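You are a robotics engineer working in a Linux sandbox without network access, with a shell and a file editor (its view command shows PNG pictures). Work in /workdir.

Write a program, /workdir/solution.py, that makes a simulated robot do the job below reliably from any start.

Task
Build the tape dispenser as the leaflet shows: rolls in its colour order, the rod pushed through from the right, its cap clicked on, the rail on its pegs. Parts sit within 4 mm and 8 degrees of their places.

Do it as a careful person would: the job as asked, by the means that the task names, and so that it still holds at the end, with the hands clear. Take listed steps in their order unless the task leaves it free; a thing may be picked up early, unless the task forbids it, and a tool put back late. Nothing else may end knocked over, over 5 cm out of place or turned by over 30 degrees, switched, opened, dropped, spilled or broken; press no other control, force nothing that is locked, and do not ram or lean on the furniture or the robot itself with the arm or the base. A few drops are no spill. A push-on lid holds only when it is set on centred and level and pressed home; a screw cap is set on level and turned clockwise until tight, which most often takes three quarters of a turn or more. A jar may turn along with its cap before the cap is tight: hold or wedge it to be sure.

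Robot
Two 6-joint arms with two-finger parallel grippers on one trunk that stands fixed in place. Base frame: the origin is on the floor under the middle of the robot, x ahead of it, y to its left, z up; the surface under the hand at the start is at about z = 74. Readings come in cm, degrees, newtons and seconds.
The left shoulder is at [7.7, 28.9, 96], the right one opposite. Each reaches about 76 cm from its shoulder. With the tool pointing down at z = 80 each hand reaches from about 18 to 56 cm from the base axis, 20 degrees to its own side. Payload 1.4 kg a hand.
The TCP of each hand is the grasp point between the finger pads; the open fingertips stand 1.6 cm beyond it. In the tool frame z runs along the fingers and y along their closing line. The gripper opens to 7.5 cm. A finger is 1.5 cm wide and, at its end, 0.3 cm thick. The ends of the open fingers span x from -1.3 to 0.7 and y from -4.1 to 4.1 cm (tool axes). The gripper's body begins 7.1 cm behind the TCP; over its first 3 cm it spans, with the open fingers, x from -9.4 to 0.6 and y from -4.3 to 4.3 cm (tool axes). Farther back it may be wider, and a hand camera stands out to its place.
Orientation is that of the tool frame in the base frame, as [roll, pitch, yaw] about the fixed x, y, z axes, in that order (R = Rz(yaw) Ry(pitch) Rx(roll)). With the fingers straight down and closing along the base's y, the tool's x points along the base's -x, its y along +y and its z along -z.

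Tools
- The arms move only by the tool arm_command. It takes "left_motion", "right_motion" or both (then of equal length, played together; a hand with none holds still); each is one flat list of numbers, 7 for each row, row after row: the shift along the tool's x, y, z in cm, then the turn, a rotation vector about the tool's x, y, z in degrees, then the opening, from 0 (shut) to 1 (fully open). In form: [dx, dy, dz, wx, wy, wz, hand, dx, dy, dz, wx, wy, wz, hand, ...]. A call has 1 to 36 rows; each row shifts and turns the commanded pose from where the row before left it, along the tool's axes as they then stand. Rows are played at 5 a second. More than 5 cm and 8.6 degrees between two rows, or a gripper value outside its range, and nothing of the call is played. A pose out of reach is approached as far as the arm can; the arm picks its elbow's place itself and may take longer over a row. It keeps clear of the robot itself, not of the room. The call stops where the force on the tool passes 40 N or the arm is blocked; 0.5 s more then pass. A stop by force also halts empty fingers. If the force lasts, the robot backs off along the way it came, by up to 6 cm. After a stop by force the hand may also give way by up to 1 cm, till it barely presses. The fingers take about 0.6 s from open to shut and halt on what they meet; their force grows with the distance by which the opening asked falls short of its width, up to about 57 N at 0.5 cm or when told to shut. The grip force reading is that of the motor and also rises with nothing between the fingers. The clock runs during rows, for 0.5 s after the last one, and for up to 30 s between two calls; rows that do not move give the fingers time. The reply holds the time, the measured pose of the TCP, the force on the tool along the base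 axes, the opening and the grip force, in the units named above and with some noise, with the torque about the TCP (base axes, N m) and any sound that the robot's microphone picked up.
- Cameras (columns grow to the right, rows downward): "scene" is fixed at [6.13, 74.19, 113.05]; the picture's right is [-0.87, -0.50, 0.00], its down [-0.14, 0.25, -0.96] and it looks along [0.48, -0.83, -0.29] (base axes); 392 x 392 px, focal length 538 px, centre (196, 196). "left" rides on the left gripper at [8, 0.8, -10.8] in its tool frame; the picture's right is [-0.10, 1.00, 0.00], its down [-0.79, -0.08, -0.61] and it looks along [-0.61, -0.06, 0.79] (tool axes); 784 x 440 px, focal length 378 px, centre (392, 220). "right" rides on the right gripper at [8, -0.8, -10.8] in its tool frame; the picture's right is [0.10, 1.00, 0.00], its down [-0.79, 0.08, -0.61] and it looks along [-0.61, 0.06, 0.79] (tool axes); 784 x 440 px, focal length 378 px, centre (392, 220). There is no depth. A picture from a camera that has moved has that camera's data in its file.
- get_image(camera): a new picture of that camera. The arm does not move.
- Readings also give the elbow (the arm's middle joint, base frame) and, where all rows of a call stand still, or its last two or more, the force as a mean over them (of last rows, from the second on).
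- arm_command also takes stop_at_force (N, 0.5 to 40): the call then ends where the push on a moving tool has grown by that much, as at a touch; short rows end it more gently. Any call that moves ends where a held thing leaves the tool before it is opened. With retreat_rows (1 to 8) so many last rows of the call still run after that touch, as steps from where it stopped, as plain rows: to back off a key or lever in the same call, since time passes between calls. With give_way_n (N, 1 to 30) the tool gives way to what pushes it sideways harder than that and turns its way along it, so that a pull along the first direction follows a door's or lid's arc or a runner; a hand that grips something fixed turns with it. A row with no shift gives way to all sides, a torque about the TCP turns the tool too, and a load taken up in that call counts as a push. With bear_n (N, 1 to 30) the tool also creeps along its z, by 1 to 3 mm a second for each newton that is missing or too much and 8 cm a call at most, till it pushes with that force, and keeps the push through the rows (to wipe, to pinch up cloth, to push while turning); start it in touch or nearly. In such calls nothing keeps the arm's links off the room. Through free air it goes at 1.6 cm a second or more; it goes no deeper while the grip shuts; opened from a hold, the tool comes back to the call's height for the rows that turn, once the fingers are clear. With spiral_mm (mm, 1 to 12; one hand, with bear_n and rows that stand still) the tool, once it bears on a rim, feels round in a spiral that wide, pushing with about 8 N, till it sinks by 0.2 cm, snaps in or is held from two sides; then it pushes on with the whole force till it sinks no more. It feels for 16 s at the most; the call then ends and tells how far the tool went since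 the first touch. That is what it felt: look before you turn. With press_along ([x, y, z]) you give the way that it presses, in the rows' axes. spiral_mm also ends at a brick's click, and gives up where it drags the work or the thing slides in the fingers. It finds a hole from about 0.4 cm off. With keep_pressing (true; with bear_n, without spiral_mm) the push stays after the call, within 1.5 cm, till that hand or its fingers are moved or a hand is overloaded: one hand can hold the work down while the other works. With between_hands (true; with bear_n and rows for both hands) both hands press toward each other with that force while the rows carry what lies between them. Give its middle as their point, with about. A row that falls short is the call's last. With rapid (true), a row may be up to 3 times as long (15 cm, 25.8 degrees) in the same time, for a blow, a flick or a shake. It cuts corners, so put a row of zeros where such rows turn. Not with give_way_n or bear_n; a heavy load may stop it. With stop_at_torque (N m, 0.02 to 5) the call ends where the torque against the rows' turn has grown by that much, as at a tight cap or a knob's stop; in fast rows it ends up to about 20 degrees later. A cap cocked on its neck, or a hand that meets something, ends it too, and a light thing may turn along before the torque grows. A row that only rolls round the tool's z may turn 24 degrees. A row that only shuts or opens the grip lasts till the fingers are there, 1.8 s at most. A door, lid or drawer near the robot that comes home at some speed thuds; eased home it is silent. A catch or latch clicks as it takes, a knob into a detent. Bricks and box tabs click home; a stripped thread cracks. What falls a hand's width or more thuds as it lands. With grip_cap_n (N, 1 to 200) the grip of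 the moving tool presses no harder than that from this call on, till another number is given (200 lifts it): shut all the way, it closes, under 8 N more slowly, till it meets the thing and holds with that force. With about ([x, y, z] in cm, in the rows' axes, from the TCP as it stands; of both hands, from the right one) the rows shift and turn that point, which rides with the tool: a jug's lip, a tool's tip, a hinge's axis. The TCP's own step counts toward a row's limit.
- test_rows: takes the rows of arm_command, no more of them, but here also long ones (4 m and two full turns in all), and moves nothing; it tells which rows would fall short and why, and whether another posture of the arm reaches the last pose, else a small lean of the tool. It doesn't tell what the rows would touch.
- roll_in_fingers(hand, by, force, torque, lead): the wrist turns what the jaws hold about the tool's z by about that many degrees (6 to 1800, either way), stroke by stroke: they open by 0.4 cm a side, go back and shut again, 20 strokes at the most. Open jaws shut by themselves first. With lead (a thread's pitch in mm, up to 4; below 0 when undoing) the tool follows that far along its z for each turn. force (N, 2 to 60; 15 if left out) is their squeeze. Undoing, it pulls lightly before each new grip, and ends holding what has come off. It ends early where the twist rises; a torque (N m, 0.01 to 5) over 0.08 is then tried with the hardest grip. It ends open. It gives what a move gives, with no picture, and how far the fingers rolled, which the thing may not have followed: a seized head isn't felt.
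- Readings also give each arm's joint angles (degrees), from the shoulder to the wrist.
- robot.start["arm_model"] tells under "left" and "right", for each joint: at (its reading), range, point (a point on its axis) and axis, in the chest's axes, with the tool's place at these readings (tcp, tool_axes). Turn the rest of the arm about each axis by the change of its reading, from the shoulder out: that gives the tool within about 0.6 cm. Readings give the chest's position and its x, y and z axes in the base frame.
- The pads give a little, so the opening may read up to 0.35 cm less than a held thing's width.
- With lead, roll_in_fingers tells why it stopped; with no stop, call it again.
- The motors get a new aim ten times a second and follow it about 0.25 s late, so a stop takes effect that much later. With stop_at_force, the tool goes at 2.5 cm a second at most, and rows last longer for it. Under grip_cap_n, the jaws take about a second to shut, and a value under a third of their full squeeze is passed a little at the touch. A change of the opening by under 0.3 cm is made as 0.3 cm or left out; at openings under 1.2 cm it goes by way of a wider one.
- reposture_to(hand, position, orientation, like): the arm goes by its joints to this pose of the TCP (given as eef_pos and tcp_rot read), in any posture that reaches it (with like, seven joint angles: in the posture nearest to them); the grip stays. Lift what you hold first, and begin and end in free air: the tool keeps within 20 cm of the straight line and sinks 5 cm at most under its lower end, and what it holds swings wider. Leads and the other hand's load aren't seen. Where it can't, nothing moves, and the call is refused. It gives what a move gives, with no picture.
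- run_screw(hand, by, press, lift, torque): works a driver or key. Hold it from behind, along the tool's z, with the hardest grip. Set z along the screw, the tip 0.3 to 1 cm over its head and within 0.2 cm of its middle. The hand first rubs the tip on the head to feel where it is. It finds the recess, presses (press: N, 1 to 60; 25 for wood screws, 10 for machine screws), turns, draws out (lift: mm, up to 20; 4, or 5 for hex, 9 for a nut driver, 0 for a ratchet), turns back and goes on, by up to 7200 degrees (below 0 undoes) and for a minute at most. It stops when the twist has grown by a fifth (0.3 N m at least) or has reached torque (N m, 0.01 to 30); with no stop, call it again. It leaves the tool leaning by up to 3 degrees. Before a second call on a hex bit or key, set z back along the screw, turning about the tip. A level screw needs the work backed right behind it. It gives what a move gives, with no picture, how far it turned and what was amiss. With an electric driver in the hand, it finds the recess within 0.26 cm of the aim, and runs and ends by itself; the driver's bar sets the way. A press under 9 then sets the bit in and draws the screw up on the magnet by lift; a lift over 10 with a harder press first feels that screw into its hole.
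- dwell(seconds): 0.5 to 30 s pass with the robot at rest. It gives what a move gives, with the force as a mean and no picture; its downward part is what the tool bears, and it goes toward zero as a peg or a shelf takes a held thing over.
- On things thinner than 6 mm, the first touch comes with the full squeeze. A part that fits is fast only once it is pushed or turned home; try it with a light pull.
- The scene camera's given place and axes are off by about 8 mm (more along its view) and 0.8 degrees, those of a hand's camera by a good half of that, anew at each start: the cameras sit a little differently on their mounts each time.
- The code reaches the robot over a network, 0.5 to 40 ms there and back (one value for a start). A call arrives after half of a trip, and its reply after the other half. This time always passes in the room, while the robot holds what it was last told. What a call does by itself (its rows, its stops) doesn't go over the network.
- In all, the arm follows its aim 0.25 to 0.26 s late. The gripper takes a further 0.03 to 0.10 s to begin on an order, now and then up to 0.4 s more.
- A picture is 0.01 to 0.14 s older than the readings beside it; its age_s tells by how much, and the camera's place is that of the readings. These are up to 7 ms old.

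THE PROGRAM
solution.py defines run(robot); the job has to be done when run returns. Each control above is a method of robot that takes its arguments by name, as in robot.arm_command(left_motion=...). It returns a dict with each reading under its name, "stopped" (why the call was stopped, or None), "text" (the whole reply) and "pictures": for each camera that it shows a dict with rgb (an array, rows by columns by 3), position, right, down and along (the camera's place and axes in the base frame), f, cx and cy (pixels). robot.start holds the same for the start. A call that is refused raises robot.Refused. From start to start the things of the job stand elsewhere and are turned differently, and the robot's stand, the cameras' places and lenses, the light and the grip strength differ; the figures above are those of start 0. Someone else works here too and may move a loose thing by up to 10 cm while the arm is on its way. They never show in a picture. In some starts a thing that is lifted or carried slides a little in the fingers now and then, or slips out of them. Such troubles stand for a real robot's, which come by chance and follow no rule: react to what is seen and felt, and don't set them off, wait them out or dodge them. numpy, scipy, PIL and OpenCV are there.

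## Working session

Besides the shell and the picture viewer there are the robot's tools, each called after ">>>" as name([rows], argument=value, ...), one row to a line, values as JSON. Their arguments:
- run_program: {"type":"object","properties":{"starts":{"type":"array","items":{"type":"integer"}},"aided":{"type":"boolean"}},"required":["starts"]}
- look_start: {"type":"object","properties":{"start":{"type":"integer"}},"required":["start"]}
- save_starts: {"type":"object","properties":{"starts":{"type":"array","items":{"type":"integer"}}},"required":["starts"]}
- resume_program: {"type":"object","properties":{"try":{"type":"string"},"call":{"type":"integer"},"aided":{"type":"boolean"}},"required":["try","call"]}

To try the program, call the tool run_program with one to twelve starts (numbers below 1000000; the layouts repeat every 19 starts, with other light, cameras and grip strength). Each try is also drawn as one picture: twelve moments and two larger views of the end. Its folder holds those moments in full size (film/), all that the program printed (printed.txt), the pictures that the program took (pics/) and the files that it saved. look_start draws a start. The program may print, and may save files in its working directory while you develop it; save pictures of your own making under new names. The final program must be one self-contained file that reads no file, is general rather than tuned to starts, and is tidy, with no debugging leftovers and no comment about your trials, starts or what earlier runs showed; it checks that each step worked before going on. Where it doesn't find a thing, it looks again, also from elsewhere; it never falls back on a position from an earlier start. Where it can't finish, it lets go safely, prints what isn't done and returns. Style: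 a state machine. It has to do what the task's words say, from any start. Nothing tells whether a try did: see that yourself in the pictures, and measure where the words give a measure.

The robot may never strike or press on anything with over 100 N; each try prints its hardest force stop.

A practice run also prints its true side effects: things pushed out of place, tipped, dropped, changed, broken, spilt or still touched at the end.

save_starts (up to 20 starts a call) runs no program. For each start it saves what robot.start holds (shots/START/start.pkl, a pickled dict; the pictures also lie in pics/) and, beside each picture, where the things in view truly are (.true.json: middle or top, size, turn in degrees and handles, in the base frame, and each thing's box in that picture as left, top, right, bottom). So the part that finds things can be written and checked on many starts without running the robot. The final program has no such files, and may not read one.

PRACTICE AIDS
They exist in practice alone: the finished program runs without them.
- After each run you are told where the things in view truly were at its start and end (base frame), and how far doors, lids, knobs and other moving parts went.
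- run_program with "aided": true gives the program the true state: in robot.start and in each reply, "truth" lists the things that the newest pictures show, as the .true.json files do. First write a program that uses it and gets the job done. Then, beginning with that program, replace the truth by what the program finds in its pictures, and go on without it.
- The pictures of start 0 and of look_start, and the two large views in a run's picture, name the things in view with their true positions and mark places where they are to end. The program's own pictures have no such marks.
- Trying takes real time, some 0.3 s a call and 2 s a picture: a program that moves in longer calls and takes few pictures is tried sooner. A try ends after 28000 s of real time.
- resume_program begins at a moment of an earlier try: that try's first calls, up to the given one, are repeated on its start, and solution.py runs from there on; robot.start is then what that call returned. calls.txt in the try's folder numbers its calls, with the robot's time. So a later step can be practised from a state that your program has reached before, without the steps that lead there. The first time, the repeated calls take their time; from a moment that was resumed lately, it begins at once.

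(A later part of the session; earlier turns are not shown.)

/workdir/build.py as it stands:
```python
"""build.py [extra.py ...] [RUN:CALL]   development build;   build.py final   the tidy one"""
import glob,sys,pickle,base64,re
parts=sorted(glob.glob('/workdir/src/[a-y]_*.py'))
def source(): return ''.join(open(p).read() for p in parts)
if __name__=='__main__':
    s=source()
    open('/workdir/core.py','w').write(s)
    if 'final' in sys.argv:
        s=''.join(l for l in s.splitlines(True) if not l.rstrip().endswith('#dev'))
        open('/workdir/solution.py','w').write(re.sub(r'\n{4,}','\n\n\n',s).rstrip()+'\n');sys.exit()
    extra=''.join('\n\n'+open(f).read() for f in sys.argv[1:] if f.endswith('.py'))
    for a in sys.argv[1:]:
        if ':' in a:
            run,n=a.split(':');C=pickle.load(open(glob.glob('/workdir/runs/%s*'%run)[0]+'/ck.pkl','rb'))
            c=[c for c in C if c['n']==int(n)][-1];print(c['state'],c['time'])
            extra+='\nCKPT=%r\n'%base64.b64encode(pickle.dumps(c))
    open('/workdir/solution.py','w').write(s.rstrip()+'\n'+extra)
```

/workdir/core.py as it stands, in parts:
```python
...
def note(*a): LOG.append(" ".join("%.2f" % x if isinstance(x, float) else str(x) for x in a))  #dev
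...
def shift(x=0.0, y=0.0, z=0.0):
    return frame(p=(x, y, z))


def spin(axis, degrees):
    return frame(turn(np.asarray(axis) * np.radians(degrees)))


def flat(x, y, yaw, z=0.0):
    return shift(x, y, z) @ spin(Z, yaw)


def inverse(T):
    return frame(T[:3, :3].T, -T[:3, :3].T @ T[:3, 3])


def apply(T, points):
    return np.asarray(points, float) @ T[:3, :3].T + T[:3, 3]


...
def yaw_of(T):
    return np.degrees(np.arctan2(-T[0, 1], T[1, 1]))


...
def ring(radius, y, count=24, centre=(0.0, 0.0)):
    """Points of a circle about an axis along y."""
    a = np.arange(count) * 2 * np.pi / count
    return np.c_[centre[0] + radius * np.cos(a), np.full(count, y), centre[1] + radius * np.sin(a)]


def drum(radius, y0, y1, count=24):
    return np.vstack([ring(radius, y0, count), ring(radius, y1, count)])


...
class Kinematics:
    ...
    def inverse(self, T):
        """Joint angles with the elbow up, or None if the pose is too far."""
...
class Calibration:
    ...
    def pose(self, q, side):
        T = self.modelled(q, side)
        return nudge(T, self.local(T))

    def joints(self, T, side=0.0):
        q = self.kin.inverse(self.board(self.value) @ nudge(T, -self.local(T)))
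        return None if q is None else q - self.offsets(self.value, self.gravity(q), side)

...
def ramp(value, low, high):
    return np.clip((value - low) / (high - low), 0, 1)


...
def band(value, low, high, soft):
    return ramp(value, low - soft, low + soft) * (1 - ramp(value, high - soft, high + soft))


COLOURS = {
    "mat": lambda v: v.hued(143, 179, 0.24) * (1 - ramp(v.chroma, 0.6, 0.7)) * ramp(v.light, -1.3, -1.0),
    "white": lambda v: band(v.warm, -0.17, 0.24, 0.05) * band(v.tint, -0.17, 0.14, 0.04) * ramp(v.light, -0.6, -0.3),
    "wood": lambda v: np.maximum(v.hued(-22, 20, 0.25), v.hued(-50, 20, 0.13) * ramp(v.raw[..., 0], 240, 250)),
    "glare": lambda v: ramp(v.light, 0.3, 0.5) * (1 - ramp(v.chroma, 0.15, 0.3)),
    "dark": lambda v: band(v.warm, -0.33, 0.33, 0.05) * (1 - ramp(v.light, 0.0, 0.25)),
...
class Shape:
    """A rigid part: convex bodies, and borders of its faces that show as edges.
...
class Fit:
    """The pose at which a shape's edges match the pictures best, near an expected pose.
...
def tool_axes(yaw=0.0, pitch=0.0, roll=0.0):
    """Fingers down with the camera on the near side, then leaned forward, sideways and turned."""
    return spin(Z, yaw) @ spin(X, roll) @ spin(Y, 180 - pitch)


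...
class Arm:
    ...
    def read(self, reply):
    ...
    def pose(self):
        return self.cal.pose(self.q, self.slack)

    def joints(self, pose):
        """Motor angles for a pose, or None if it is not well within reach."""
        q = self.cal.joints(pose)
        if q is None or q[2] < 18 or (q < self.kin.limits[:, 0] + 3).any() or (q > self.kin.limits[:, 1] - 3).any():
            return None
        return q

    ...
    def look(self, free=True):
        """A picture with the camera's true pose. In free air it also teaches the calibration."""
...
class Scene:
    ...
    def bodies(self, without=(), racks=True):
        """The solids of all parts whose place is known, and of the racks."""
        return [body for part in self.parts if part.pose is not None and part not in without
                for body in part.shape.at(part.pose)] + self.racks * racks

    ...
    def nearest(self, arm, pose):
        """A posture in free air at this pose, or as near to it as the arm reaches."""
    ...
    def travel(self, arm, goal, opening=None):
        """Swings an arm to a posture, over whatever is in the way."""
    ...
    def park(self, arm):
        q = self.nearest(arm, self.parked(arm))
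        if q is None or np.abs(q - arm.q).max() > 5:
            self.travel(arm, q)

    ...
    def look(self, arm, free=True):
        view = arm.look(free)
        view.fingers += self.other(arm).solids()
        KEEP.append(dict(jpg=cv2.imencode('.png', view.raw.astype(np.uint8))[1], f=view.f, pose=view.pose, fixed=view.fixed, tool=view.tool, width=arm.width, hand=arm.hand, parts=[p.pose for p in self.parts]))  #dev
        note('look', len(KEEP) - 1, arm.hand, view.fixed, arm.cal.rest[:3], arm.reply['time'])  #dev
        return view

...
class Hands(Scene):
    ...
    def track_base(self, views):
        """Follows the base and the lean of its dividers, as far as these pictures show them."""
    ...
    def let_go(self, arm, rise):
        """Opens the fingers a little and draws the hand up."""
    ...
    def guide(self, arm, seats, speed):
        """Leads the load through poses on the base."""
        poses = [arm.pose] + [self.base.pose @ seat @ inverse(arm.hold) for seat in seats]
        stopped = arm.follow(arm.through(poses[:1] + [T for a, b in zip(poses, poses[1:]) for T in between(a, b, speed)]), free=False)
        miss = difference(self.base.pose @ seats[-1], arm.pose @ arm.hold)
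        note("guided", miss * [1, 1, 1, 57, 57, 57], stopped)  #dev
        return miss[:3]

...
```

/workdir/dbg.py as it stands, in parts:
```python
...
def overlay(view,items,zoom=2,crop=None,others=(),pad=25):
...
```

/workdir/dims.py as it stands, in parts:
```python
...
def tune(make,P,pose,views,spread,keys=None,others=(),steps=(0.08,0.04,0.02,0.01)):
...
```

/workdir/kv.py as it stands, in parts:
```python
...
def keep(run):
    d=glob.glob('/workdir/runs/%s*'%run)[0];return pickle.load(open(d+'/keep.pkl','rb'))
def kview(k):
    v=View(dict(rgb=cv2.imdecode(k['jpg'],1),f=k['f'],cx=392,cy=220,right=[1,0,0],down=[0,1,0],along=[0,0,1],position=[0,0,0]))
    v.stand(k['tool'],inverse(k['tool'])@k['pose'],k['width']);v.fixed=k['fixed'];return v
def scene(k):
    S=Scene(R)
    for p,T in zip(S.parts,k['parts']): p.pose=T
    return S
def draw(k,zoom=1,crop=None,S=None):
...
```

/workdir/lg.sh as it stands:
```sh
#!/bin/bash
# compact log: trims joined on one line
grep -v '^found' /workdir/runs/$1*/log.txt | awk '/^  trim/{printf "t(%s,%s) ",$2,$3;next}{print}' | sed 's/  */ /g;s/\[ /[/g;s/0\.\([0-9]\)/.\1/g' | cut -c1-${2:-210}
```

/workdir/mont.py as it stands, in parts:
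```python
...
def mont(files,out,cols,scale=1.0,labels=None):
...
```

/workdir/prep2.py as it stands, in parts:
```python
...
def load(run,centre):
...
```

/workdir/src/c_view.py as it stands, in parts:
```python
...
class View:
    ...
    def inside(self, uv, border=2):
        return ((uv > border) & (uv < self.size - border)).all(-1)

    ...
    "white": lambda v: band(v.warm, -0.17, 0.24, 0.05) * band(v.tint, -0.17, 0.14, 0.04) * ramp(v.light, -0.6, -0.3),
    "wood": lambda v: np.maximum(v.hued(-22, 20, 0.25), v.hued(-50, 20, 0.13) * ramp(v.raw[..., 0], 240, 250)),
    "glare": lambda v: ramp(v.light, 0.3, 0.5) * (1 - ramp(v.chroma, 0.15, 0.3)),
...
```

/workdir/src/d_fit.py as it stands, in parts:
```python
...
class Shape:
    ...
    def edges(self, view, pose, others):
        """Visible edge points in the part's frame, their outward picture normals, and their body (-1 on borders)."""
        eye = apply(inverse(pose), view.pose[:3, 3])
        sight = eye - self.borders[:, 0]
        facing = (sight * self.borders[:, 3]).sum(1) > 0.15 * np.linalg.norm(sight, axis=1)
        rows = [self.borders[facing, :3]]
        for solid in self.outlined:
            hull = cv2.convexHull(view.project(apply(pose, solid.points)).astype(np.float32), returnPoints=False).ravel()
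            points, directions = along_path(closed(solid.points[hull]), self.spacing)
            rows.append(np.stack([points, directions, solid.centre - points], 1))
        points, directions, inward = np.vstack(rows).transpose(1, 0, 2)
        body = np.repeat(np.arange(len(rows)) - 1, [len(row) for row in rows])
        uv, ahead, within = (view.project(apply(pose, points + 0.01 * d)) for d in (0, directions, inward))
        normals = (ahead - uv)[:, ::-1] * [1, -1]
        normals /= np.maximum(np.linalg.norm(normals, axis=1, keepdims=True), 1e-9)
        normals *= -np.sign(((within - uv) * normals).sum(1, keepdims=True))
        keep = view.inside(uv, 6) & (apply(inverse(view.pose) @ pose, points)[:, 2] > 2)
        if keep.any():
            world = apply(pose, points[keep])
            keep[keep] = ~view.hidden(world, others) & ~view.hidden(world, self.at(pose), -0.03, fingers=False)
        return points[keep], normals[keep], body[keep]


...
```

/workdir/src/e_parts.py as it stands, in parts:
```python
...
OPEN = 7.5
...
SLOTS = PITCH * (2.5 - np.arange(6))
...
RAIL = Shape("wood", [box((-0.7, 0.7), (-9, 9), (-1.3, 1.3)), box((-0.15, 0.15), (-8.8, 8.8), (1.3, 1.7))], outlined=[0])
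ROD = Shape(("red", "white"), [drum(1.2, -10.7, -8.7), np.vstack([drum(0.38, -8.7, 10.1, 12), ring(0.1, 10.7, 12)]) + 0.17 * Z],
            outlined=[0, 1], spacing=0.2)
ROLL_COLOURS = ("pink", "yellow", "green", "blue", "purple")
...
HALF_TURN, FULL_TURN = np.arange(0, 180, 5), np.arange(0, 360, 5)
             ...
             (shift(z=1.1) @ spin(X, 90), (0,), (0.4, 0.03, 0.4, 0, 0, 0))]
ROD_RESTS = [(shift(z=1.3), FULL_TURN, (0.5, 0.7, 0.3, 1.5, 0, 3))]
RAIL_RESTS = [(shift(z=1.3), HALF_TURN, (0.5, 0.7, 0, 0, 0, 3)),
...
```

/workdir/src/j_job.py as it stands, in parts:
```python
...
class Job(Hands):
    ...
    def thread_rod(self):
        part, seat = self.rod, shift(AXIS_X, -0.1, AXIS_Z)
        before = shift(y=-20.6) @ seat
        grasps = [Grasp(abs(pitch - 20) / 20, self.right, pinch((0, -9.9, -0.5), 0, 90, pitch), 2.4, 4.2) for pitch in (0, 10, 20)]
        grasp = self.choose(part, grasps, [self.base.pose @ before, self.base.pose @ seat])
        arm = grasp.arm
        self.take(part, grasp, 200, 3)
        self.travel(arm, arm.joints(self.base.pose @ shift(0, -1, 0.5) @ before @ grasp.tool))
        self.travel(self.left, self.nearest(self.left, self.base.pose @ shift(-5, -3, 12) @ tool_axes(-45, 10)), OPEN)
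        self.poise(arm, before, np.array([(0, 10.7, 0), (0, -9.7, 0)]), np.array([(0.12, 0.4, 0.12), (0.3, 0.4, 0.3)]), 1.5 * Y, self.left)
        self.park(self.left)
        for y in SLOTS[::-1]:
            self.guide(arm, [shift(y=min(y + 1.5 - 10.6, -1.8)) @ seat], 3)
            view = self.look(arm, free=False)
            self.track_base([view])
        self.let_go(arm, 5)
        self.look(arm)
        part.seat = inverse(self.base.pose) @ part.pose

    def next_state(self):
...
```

View /workdir/v/a.png

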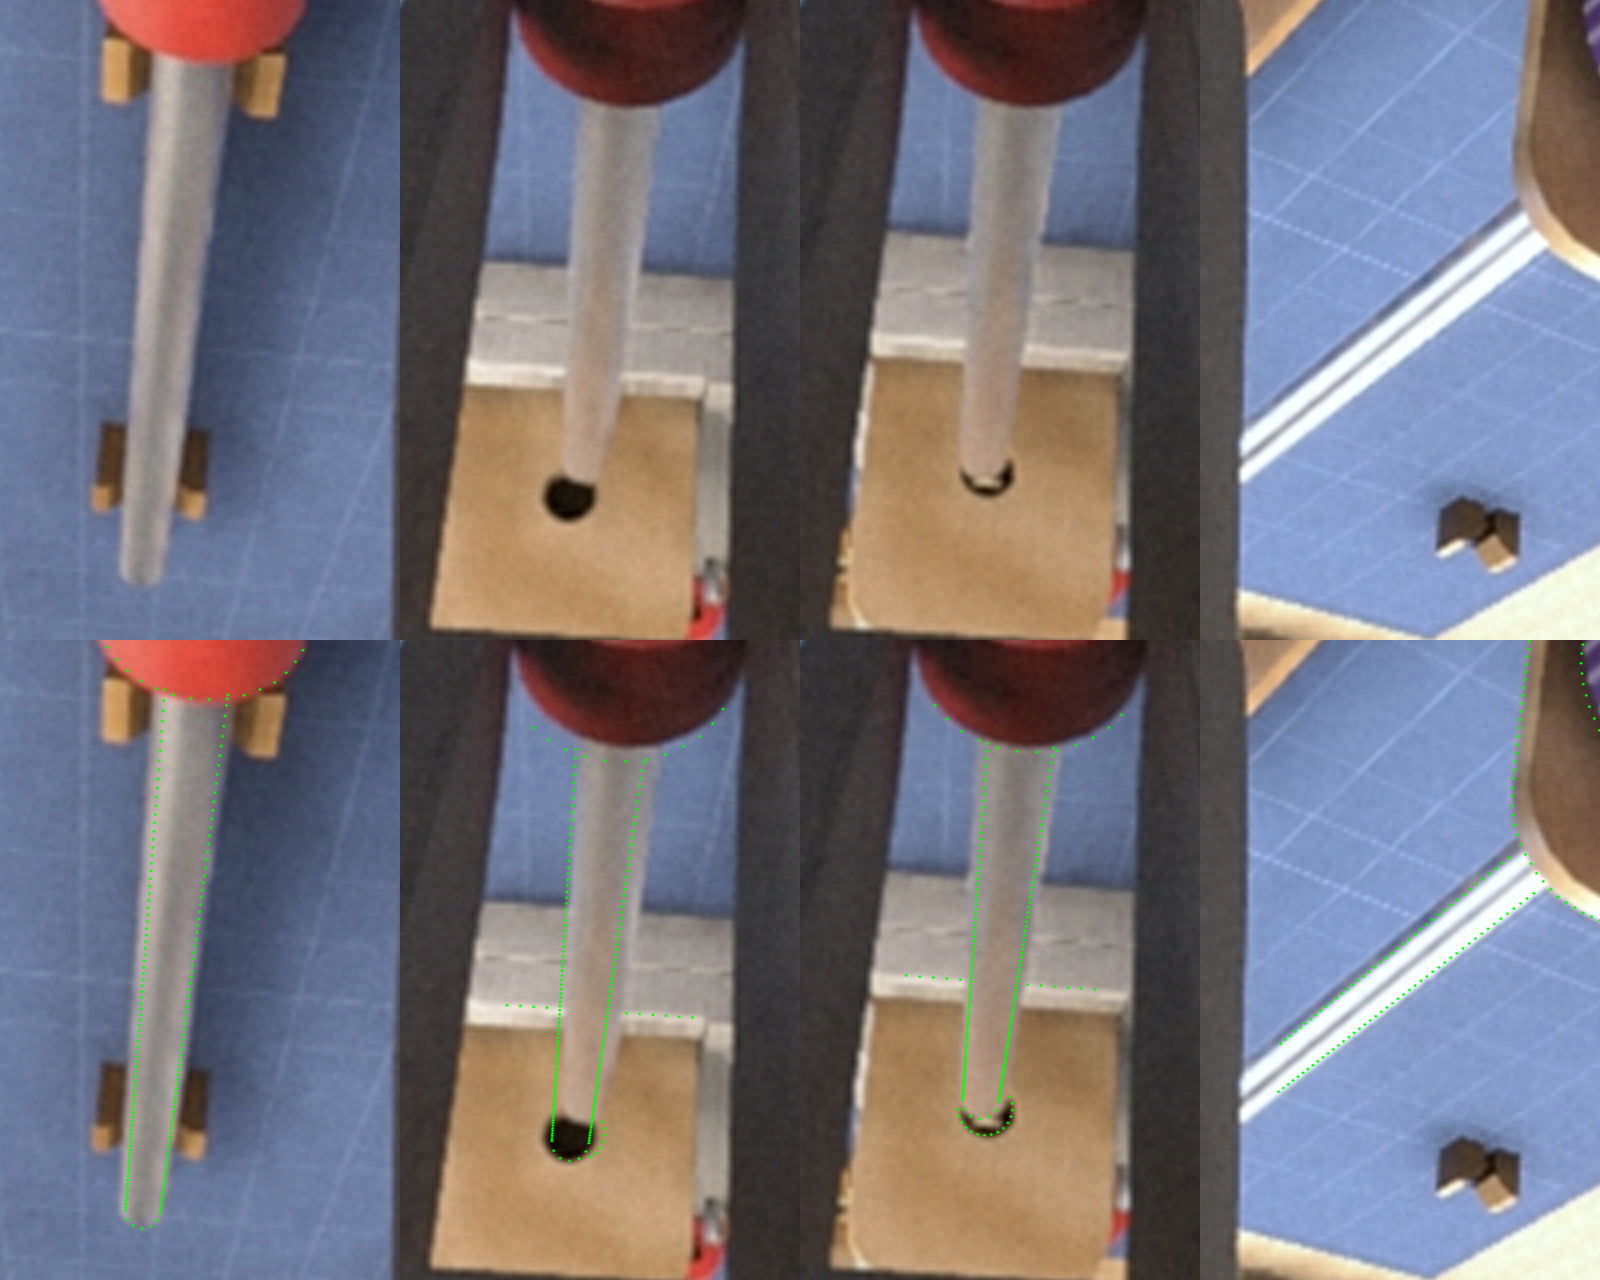

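```bash
cd /workdir && cat dims.py | head -50; python3 - <<'E'
import json,glob
for f in glob.glob('/workdir/shots/11/pics/*.true.json'):
    for t in json.load(open(f))['things']:
        if any(k in t['name'] for k in('rod','cap','stand','rail','base')): print(f[-22:],t)
E
```

```text
from dbg import *
import sys
def score(shape,pose,views,others=(),w=0.9):
    t=n=0
    for v in views:
        p,nn,o=shape.edges(v,pose,others)
        if len(p):
            off,sc=edge_candidates(v,shape.colours,v.project(apply(pose,p)),nn,o,3)
            t+=(sc*np.exp(-.5*(off/w)**2)).max(1).sum();n+=len(p)
    return t/max(n,1)
def tune(make,P,pose,views,spread,keys=None,others=(),steps=(0.08,0.04,0.02,0.01)):
    P=dict(P)
    for st in steps:
        if spread is not None: pose=Fit(make(P),pose,spread,views,others).pose
        w=max(0.8,st*20)
        best=score(make(P),pose,views,others,w)
        for k in keys or P:
            for sg in (1,-1):
                while True:
                    Q=dict(P);Q[k]+=sg*st;s=score(make(Q),pose,views,others,w)
                    if s<=best: break
                    best,P=s,Q
    print({k:round(v,2) for k,v in P.items()},'%.3f'%best,pose[:3,3],'%.2f'%yaw_of(pose))
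    return P,pose
def rect(x0,x1,y0,y1,z): return closed(np.array([(x0,y0,z),(x1,y0,z),(x1,y1,z),(x0,y1,z)],float))
cs/000_scene.true.json {'name': 'dispenser base', 'centre': [38.6, 6.0, 76.8], 'size': [20.0, 9.6, 4.1], 'yaw': -90.0, 'tilt': 0, 'foot_top_z': [74.8, 78.9], 'box': [134, 223, 206, 268]}
cs/000_scene.true.json {'name': 'dispenser rod', 'centre': [45.7, -22.2, 76.2], 'size': [2.4, 2.4, 21.4], 'yaw': -91.0, 'tilt': 90, 'foot_top_z': [75.0, 77.4], 'box': [174, 198, 206, 221]}
cs/000_scene.true.json {'name': 'front rail', 'centre': [23.0, 17.5, 76.3], 'size': [18.0, 1.4, 3.0], 'yaw': -81.0, 'tilt': 0, 'foot_top_z': [74.8, 77.8], 'box': [208, 249, 230, 283]}
cs/000_scene.true.json {'name': 'end cap', 'centre': [28.3, 27.0, 76.2], 'size': [2.4, 2.4, 2.2], 'yaw': -90.0, 'tilt': 89, 'foot_top_z': [75.0, 77.4], 'box': [165, 280, 182, 298]}
cs/000_right.true.json {'name': 'dispenser base', 'centre': [38.6, 6.0, 76.8], 'size': [20.0, 9.6, 4.1], 'yaw': -90.0, 'tilt': 0, 'foot_top_z': [74.8, 78.9], 'box': [396, 138, 615, 231]}
cs/000_right.true.json {'name': 'dispenser rod', 'centre': [45.7, -22.2, 76.2], 'size': [2.4, 2.4, 21.4], 'yaw': -91.0, 'tilt': 90, 'foot_top_z': [75.0, 77.4], 'box': [125, 231, 329, 253]}
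cs/000_right.true.json {'name': 'front rail', 'centre': [23.0, 17.5, 76.3], 'size': [18.0, 1.4, 3.0], 'yaw': -81.0, 'tilt': 0, 'foot_top_z': [74.8, 77.8], 'box': [557, 0, 784, 52]}
cs/000_right.true.json {'name': 'end cap', 'centre': [28.3, 27.0, 76.2], 'size': [2.4, 2.4, 2.2], 'yaw': -90.0, 'tilt': 89, 'foot_top_z': [75.0, 77.4], 'box': [730, 75, 779, 105]}
ics/000_left.true.json {'name': 'dispenser base', 'centre': [38.6, 6.0, 76.8], 'size': [20.0, 9.6, 4.1], 'yaw': -90.0, 'tilt': 0, 'foot_top_z': [74.8, 78.9], 'box': [86, 81, 342, 208]}
ics/000_left.true.json {'name': 'dispenser rod', 'centre': [45.7, -22.2, 76.2], 'size': [2.4, 2.4, 21.4], 'yaw': -91.0, 'tilt': 90, 'foot_top_z': [75.0, 77.4], 'box': [0, 222, 98, 239]}
ics/000_left.true.json {'name': 'front rail', 'centre': [23.0, 17.5, 76.3], 'size': [18.0, 1.4, 3.0], 'yaw': -81.0, 'tilt': 0, 'foot_top_z': [74.8, 77.8]}
ics/000_left.true.json {'name': 'end cap', 'centre': [28.3, 27.0, 76.2], 'size': [2.4, 2.4, 2.2], 'yaw': -90.0, 'tilt': 89, 'foot_top_z': [75.0, 77.4], 'box': [432, 0, 465, 11]}
```

```bash
cd /workdir && cat > t34.py <<'E'
from kv import *
from dims import *
import core
K=keep('023')
core.COLOURS['steel']=lambda v: band(v.warm,-0.2,0.4,0.05)*band(v.tint,-0.17,0.14,0.04)*ramp(v.light,-0.6,-0.3)
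def make(P):
    return Shape(("red","steel"),[drum(P['R'],-10.7,P['h']),np.vstack([drum(P['r'],-8.7,P['t'],24),ring(P['e'],P['L'],24)])],outlined=[0,1],spacing=0.2)
P=dict(R=1.2,h=-8.7,r=0.48,t=10.1,e=0.25,L=10.7)
v=kview(K[4]);T=K[4]['parts'][6];T=flat(T[0,3],T[1,3],yaw_of(T),1.4)
print(T[:3,3])
P1,T1=tune(make,P,T,[v],(0.2,0.3,0,0,0,1),keys=['R','h','r','L','e'])
ims=[overlay(v,[(make(P1),T1)],4,(330,90,430,320))]
for i in (5,7,9,13,15):
    v=kview(K[i]);S=scene(K[i]);T=K[i]['parts'][6]
    for s in (make(P),):
        f=Fit(s,T,(0.12,0.35,0.35,3,0,2),[v],S.bodies([S.rod]),(0,-9.7,0))
        H=inverse(v.tool)@f.pose
        print(i,f.support,f.count,apply(H,[(0,-9.7,0),(0,10.7,0)]).ravel(),f.error)
    if i in(5,9,13): ims.append(overlay(v,[(s,f.pose)],4,(330,150,430,380)))
mont(ims,'v/a.png',4,1.0)
E
python3 t34.py
```

```text
[ 12.48 -26.64   1.4 ]
{'R': 1.22, 'h': -8.68, 'r': 0.5, 't': 10.1, 'e': 0.25, 'L': 10.7} 0.844 [ 12.5  -26.61   1.4 ] -0.05
5 0.8090452261306532 199 [ -0.52  -0.     1.37 -19.52   0.17   8.78] [0.02 0.09 0.06 0.23 0.   0.1 ]
7 0.7638190954773869 199 [ -0.53   0.     1.39 -19.54   0.15   8.8 ] [0.02 0.09 0.06 0.23 0.   0.1 ]
9 0.7777777777777778 198 [ -0.54  -0.     1.41 -19.53   0.14   8.85] [0.02 0.09 0.06 0.23 0.   0.09]
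13 0.8442211055276382 199 [ -0.54   0.     1.4  -19.56   0.13   8.76] [0.02 0.09 0.06 0.26 0.   0.09]
15 0.795 200 [ -0.54  -0.     1.41 -19.63   0.13   8.62] [0.02 0.09 0.06 0.25 0.   0.09]
```

View /workdir/v/a.png

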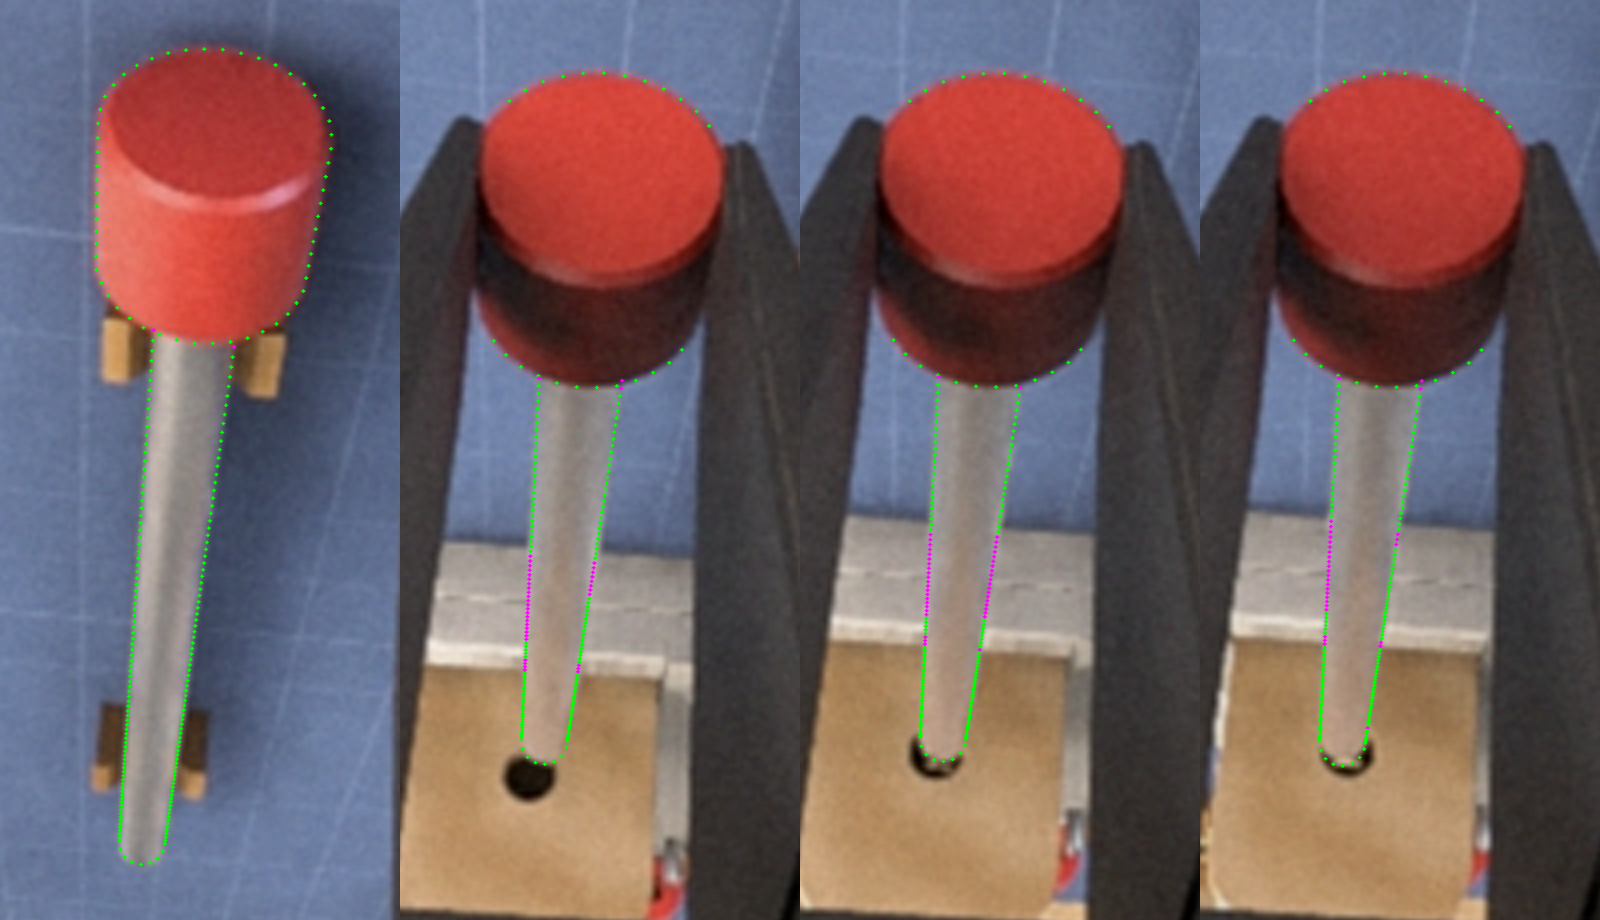

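```bash
cd /workdir && python3 - <<'E'
import re
def sub(f,a,b):
    s=open(f).read();assert a in s,(f,a);open(f,'w').write(s.replace(a,b))
sub('src/c_view.py','''    "wood": lambda''','''    "steel": lambda v: band(v.warm, -0.2, 0.4, 0.05) * band(v.tint, -0.17, 0.14, 0.04) * ramp(v.light, -0.6, -0.3),
    "wood": lambda''')
sub('src/e_parts.py','''ROD = Shape(("red", "white"), [drum(1.2, -10.7, -8.7), np.vstack([drum(0.38, -8.7, 10.1, 12), ring(0.1, 10.7, 12)]) + 0.17 * Z],
            outlined=[0, 1], spacing=0.2)''','''ROD = Shape(("red", "steel"), [drum(1.2, -10.7, -8.7), np.vstack([drum(0.5, -8.7, 10.1), ring(0.25, 10.7)])],
            outlined=[0, 1], spacing=0.2)''')
sub('src/e_parts.py','''ROD_RESTS = [(shift(z=1.3), FULL_TURN, (0.5, 0.7, 0.3, 1.5, 0, 3))]''','''ROD_RESTS = [(shift(z=1.4), FULL_TURN, (0.5, 0.7, 0.02, 0.1, 0, 3)),
             (shift(z=0.87) @ spin(X, -2.1), FULL_TURN, (0.5, 0.7, 0.1, 1, 0, 3))]''')
sub('src/d_fit.py','''        keep = view.inside(uv, 6) & (apply(inverse(view.pose) @ pose, points)[:, 2] > 2)
''','''        keep = view.inside(uv, 6) & (apply(inverse(view.pose) @ pose, points)[:, 2] > 2)
        if "steel" in self.colours:   # its underside mirrors the mat
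            keep &= (body != self.colours.index("steel")) | (points * (1, 0, 1) @ pose[2, :3] > -0.2)
''')
sub('src/j_job.py','''        self.travel(arm, arm.joints(self.base.pose @ shift(0, -1, 0.5) @ before @ grasp.tool))
        self.travel(self.left, self.nearest(self.left, self.base.pose @ shift(-5, -3, 12) @ tool_axes(-45, 10)), OPEN)
''','''        self.travel(arm, arm.joints(self.base.pose @ shift(0, -1, 1.2) @ before @ grasp.tool))
        self.travel(self.left, self.nearest(self.left, self.base.pose @ shift(-4, 11, 13) @ tool_axes(-50, 0)), OPEN)
''')
sub('src/j_job.py','''        self.park(self.left)
        for y in SLOTS[::-1]:
            self.guide(arm, [shift(y=min(y + 1.5 - 10.6, -1.8)) @ seat], 3)
            view = self.look(arm, free=False)
            self.track_base([view])
        self.let_go(arm, 5)
        self.look(arm)
        part.seat = inverse(self.base.pose) @ part.pose
''','''        for y in SLOTS[::-1]:
            self.guide(arm, [shift(y=min(y + 1.5 - 10.6, -1.5)) @ seat], 3)
            views = [self.look(arm, free=False), self.look(self.left)]
            self.track_base(views)
            note("force", arm.reply["right_wrist_force"])  #dev
        part.seat = inverse(self.base.pose) @ arm.pose @ arm.hold
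''')
E
python3 build.py xdev.py 023:245
```

```text
thread_rod 485.7
```

>>> resume_program(try="023_start11", call=245)

```text
start 11: the program ran to its end; ended at 527 s after 29 calls; force stops 0; side effects: tape rod is still touched; picture: runs/024_start11/film.png
truly, at the start (base frame, cm): dispenser base middle [38.6, 6.0, 76.8], turned -90.0 degrees; divider middle [41.3, 43.0, 78.5], turned -90.0 degrees; divider middle [41.3, 39.0, 78.5], turned -90.0 degrees; divider middle [41.3, 35.0, 78.5], turned -90.0 degrees; divider middle [41.3, 31.0, 78.5], turned -90.0 degrees; divider middle [41.3, 27.0, 78.5], turned -90.0 degrees; divider middle [41.3, 23.0, 78.5], turned -90.0 degrees; washi tape middle [27.7, -22.7, 77.2], turned -180.0 degrees; washi tape middle [27.7, -33.9, 77.2], turned -180.0 degrees; washi tape middle [27.8, -11.5, 77.2], turned -180.0 degrees; washi tape middle [27.7, -28.3, 77.2], turned -180.0 degrees; washi tape middle [27.8, -17.1, 77.2], turned -180.0 degrees; dispenser rod middle [45.7, -22.2, 76.2], turned -91.0 degrees; front rail middle [23.0, 17.5, 76.3], turned -81.0 degrees; end cap middle [28.3, 27.0, 76.2], turned -90.0 degrees; blue project board middle [33.3, 4.5, 75.1], turned -90.0 degrees
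truly, at the end (base frame, cm): dispenser base middle [32.3, 11.4, 76.8], turned -86.0 degrees; divider middle [32.9, 19.9, 80.0], turned 94.0 degrees; divider middle [33.2, 16.3, 80.0], turned 94.0 degrees; divider middle [33.4, 13.0, 80.0], turned 94.0 degrees; divider middle [33.6, 9.8, 80.0], turned -86.0 degrees; divider middle [33.8, 6.6, 80.0], turned -86.0 degrees; divider middle [34.1, 3.5, 80.1], turned -86.0 degrees; washi tape middle [33.1, 18.2, 79.8], turned -176.0 degrees; washi tape middle [33.3, 14.6, 79.8], turned 4.0 degrees; washi tape middle [33.6, 11.3, 79.8], turned -176.0 degrees; washi tape middle [33.7, 8.3, 79.8], turned -174.0 degrees; washi tape middle [34.0, 5.1, 79.9], turned -151.0 degrees; dispenser rod middle [34.1, -6.3, 79.7], turned -145.0 degrees; front rail middle [23.0, 17.5, 76.3], turned -81.0 degrees; end cap middle [28.3, 27.0, 76.2], turned -90.0 degrees; blue project board middle [33.3, 4.5, 75.1], turned -90.0 degrees
thread_rod the base is not where it was
```

```bash
cd /workdir && ./lg.sh 024; python3 - <<'E'
from kv import *
K=keep('024');print(len(K))
E
python3 kv.py 024 3 0.66 1 2 5 6 7 8 9 10 11 12 13 14
```

```text
== thread_rod call 245 t 485.80
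chose rod right .02 .00
look 0 right True [.03 -.01 .18] 493.20
relocate rod [.02 -.1 .09 -.25 -0. -.01] 1.00 83
line [.12 -.11 .06 -.29 -.19 -.24]
at grasp [.12 -.11 .06 -.29 -.19 -.24]
gripped 2.24 5.10 [.01 -.14 -.07 -.3 -.1 -.31]
lifted 2.24 [0. -.07 -.46 -.23 .31 -.14] [-1.2, -.6, -1.9]
look 1 right True [-.05 .01 0. ] 503.90
look 2 left True [-.1 .11 -.12] 507.70
hold [-.05 .24 .04 .58 0. .33] .79 200 [.02 .09 .07 .34 0. .09]
track [.03 -.04 -.23] 1.00 106 -4.8/.87 .5/1.00 2.0/1.00 2.6/.91 2.4/.42 3.1/.85
poise [-.17 -.81 1.07 -.08 -.81 1.08]
t(1.25,0) t(.78,0) look 3 right True [-.02 -.01 .01] 512.90
look 4 left True [-.12 .09 -.13] 507.70
hold [.01 .02 -.02 -.01 -0. -.1 ] .80 200 [.02 .09 .07 .22 0. .09]
track [-0. -0. .02] .98 110 -4.8/.83 1.1/1.00 2.0/1.00 2.6/.85 6.7/.57 3.0/.84
poise [.14 -.05 -.03 .04 -.05 0. ]
t(.79,0) look 5 right True [-.03 -.02 0. ] 515.70
look 6 left True [-.12 .08 -.14] 507.70
hold [-0. .01 -.01 -.02 0. -.01] .80 200 [.02 .09 .07 .22 0. .09]
track [0. 0. -0.] 1.00 110 -4.9/.86 1.1/1.00 2.1/1.00 2.7/.86 6.6/.43 3.0/.84
poise [.1 -.01 .05 .03 -.01 .08]
guided [.01 -.5 -.1 -.64 .15 -.1 ] None
look 7 right True [-.04 -.06 .01] 517.90
look 8 left True [-.12 .06 -.14] 507.70
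track [0. -0. .01] 1.00 109 -4.9/.87 -3.3/1.00 -6.8/1.00 2.6/.89 2.1/.63 2.6/.84
force [2.9, -3.1, .2]
guided [-.11 -1.81 -.89 -3.88 .67 -1.17] None
look 9 right True [-.03 -.16 0. ] 52.50
look 10 left True [-.13 .05 -.14] 507.70
track [-.01 1.76 .93] .94 127 .4/.81 -2.8/.68 -6.5/.90 2.0/.78 1.6/.70 1.8/.82
force [-3.8, -5.9, .2]
guided [-.12 -2.6 -1.54 -5.51 .9 -1.4 ] None
look 11 right True [.02 -.2 .02] 524.00
look 12 left True [-.14 .03 -.15] 507.70
track [.13 -.82 1.58] .69 111 -7.4/.33 -1.3/.26 .4/.00 -8.1/.63 2.0/.61 6.5/.63
force [-2.8, -7.3, .3]
guided [-.17 -2.67 -1.64 -6.23 .94 -1.9 ] None
look 13 right True [.02 -.26 .01] 527.00
look 14 left True [-.13 .03 -.15] 507.70
track [.13 -.18 1.36] .61 107 -6.2/.67 1.8/.21 -.1/.00 -6.2/.63 -6.9/.19 9.3/.47
TROUBLE the base is not where it was
== end call 274 t 527.00
15
```

View /workdir/v/a.png

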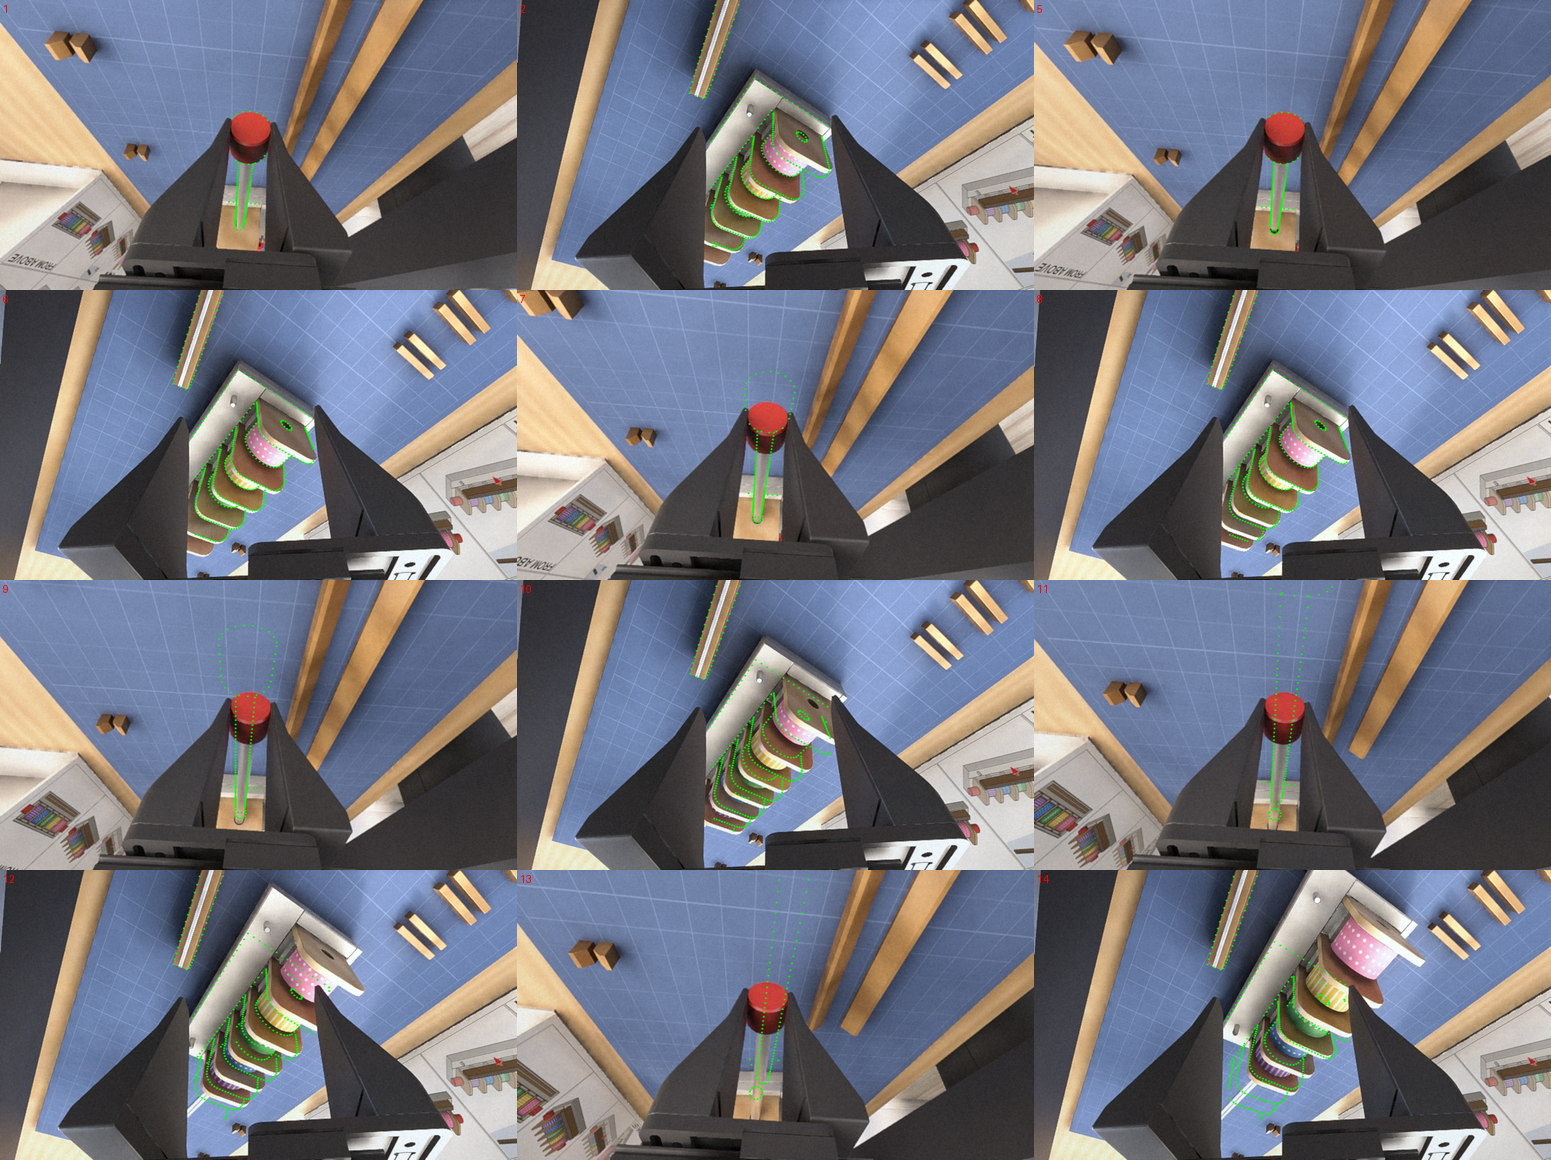

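```bash
cd /workdir && cat > t33.py <<'E'
from kv import *
K=keep('024')
def crop(i,c,z,raw=1):
    if raw:
        im=cv2.resize(kview(K[i]).raw.astype(np.uint8),None,fx=z,fy=z,interpolation=cv2.INTER_CUBIC)
        return Image.fromarray(im[c[1]*z:c[3]*z,c[0]*z:c[2]*z])
    return draw(K[i],z,c)
ims=[crop(i,(335,310,400,390),6) for i in (5,7,9,11)]+[crop(12,(320,270,450,430),3),crop(14,(370,200,500,360),3),crop(13,(335,310,400,390),6)]
mont(ims,'v/a.png',4,1.0)
E
python3 t33.py; ls runs/024*/film
```

```text
00_451s.png
01_451s.png
02_477s.png
03_477s.png
04_477s.png
05_477s.png
06_504s.png
07_504s.png
08_504s.png
09_504s.png
10_527s.png
11_527s.png
```

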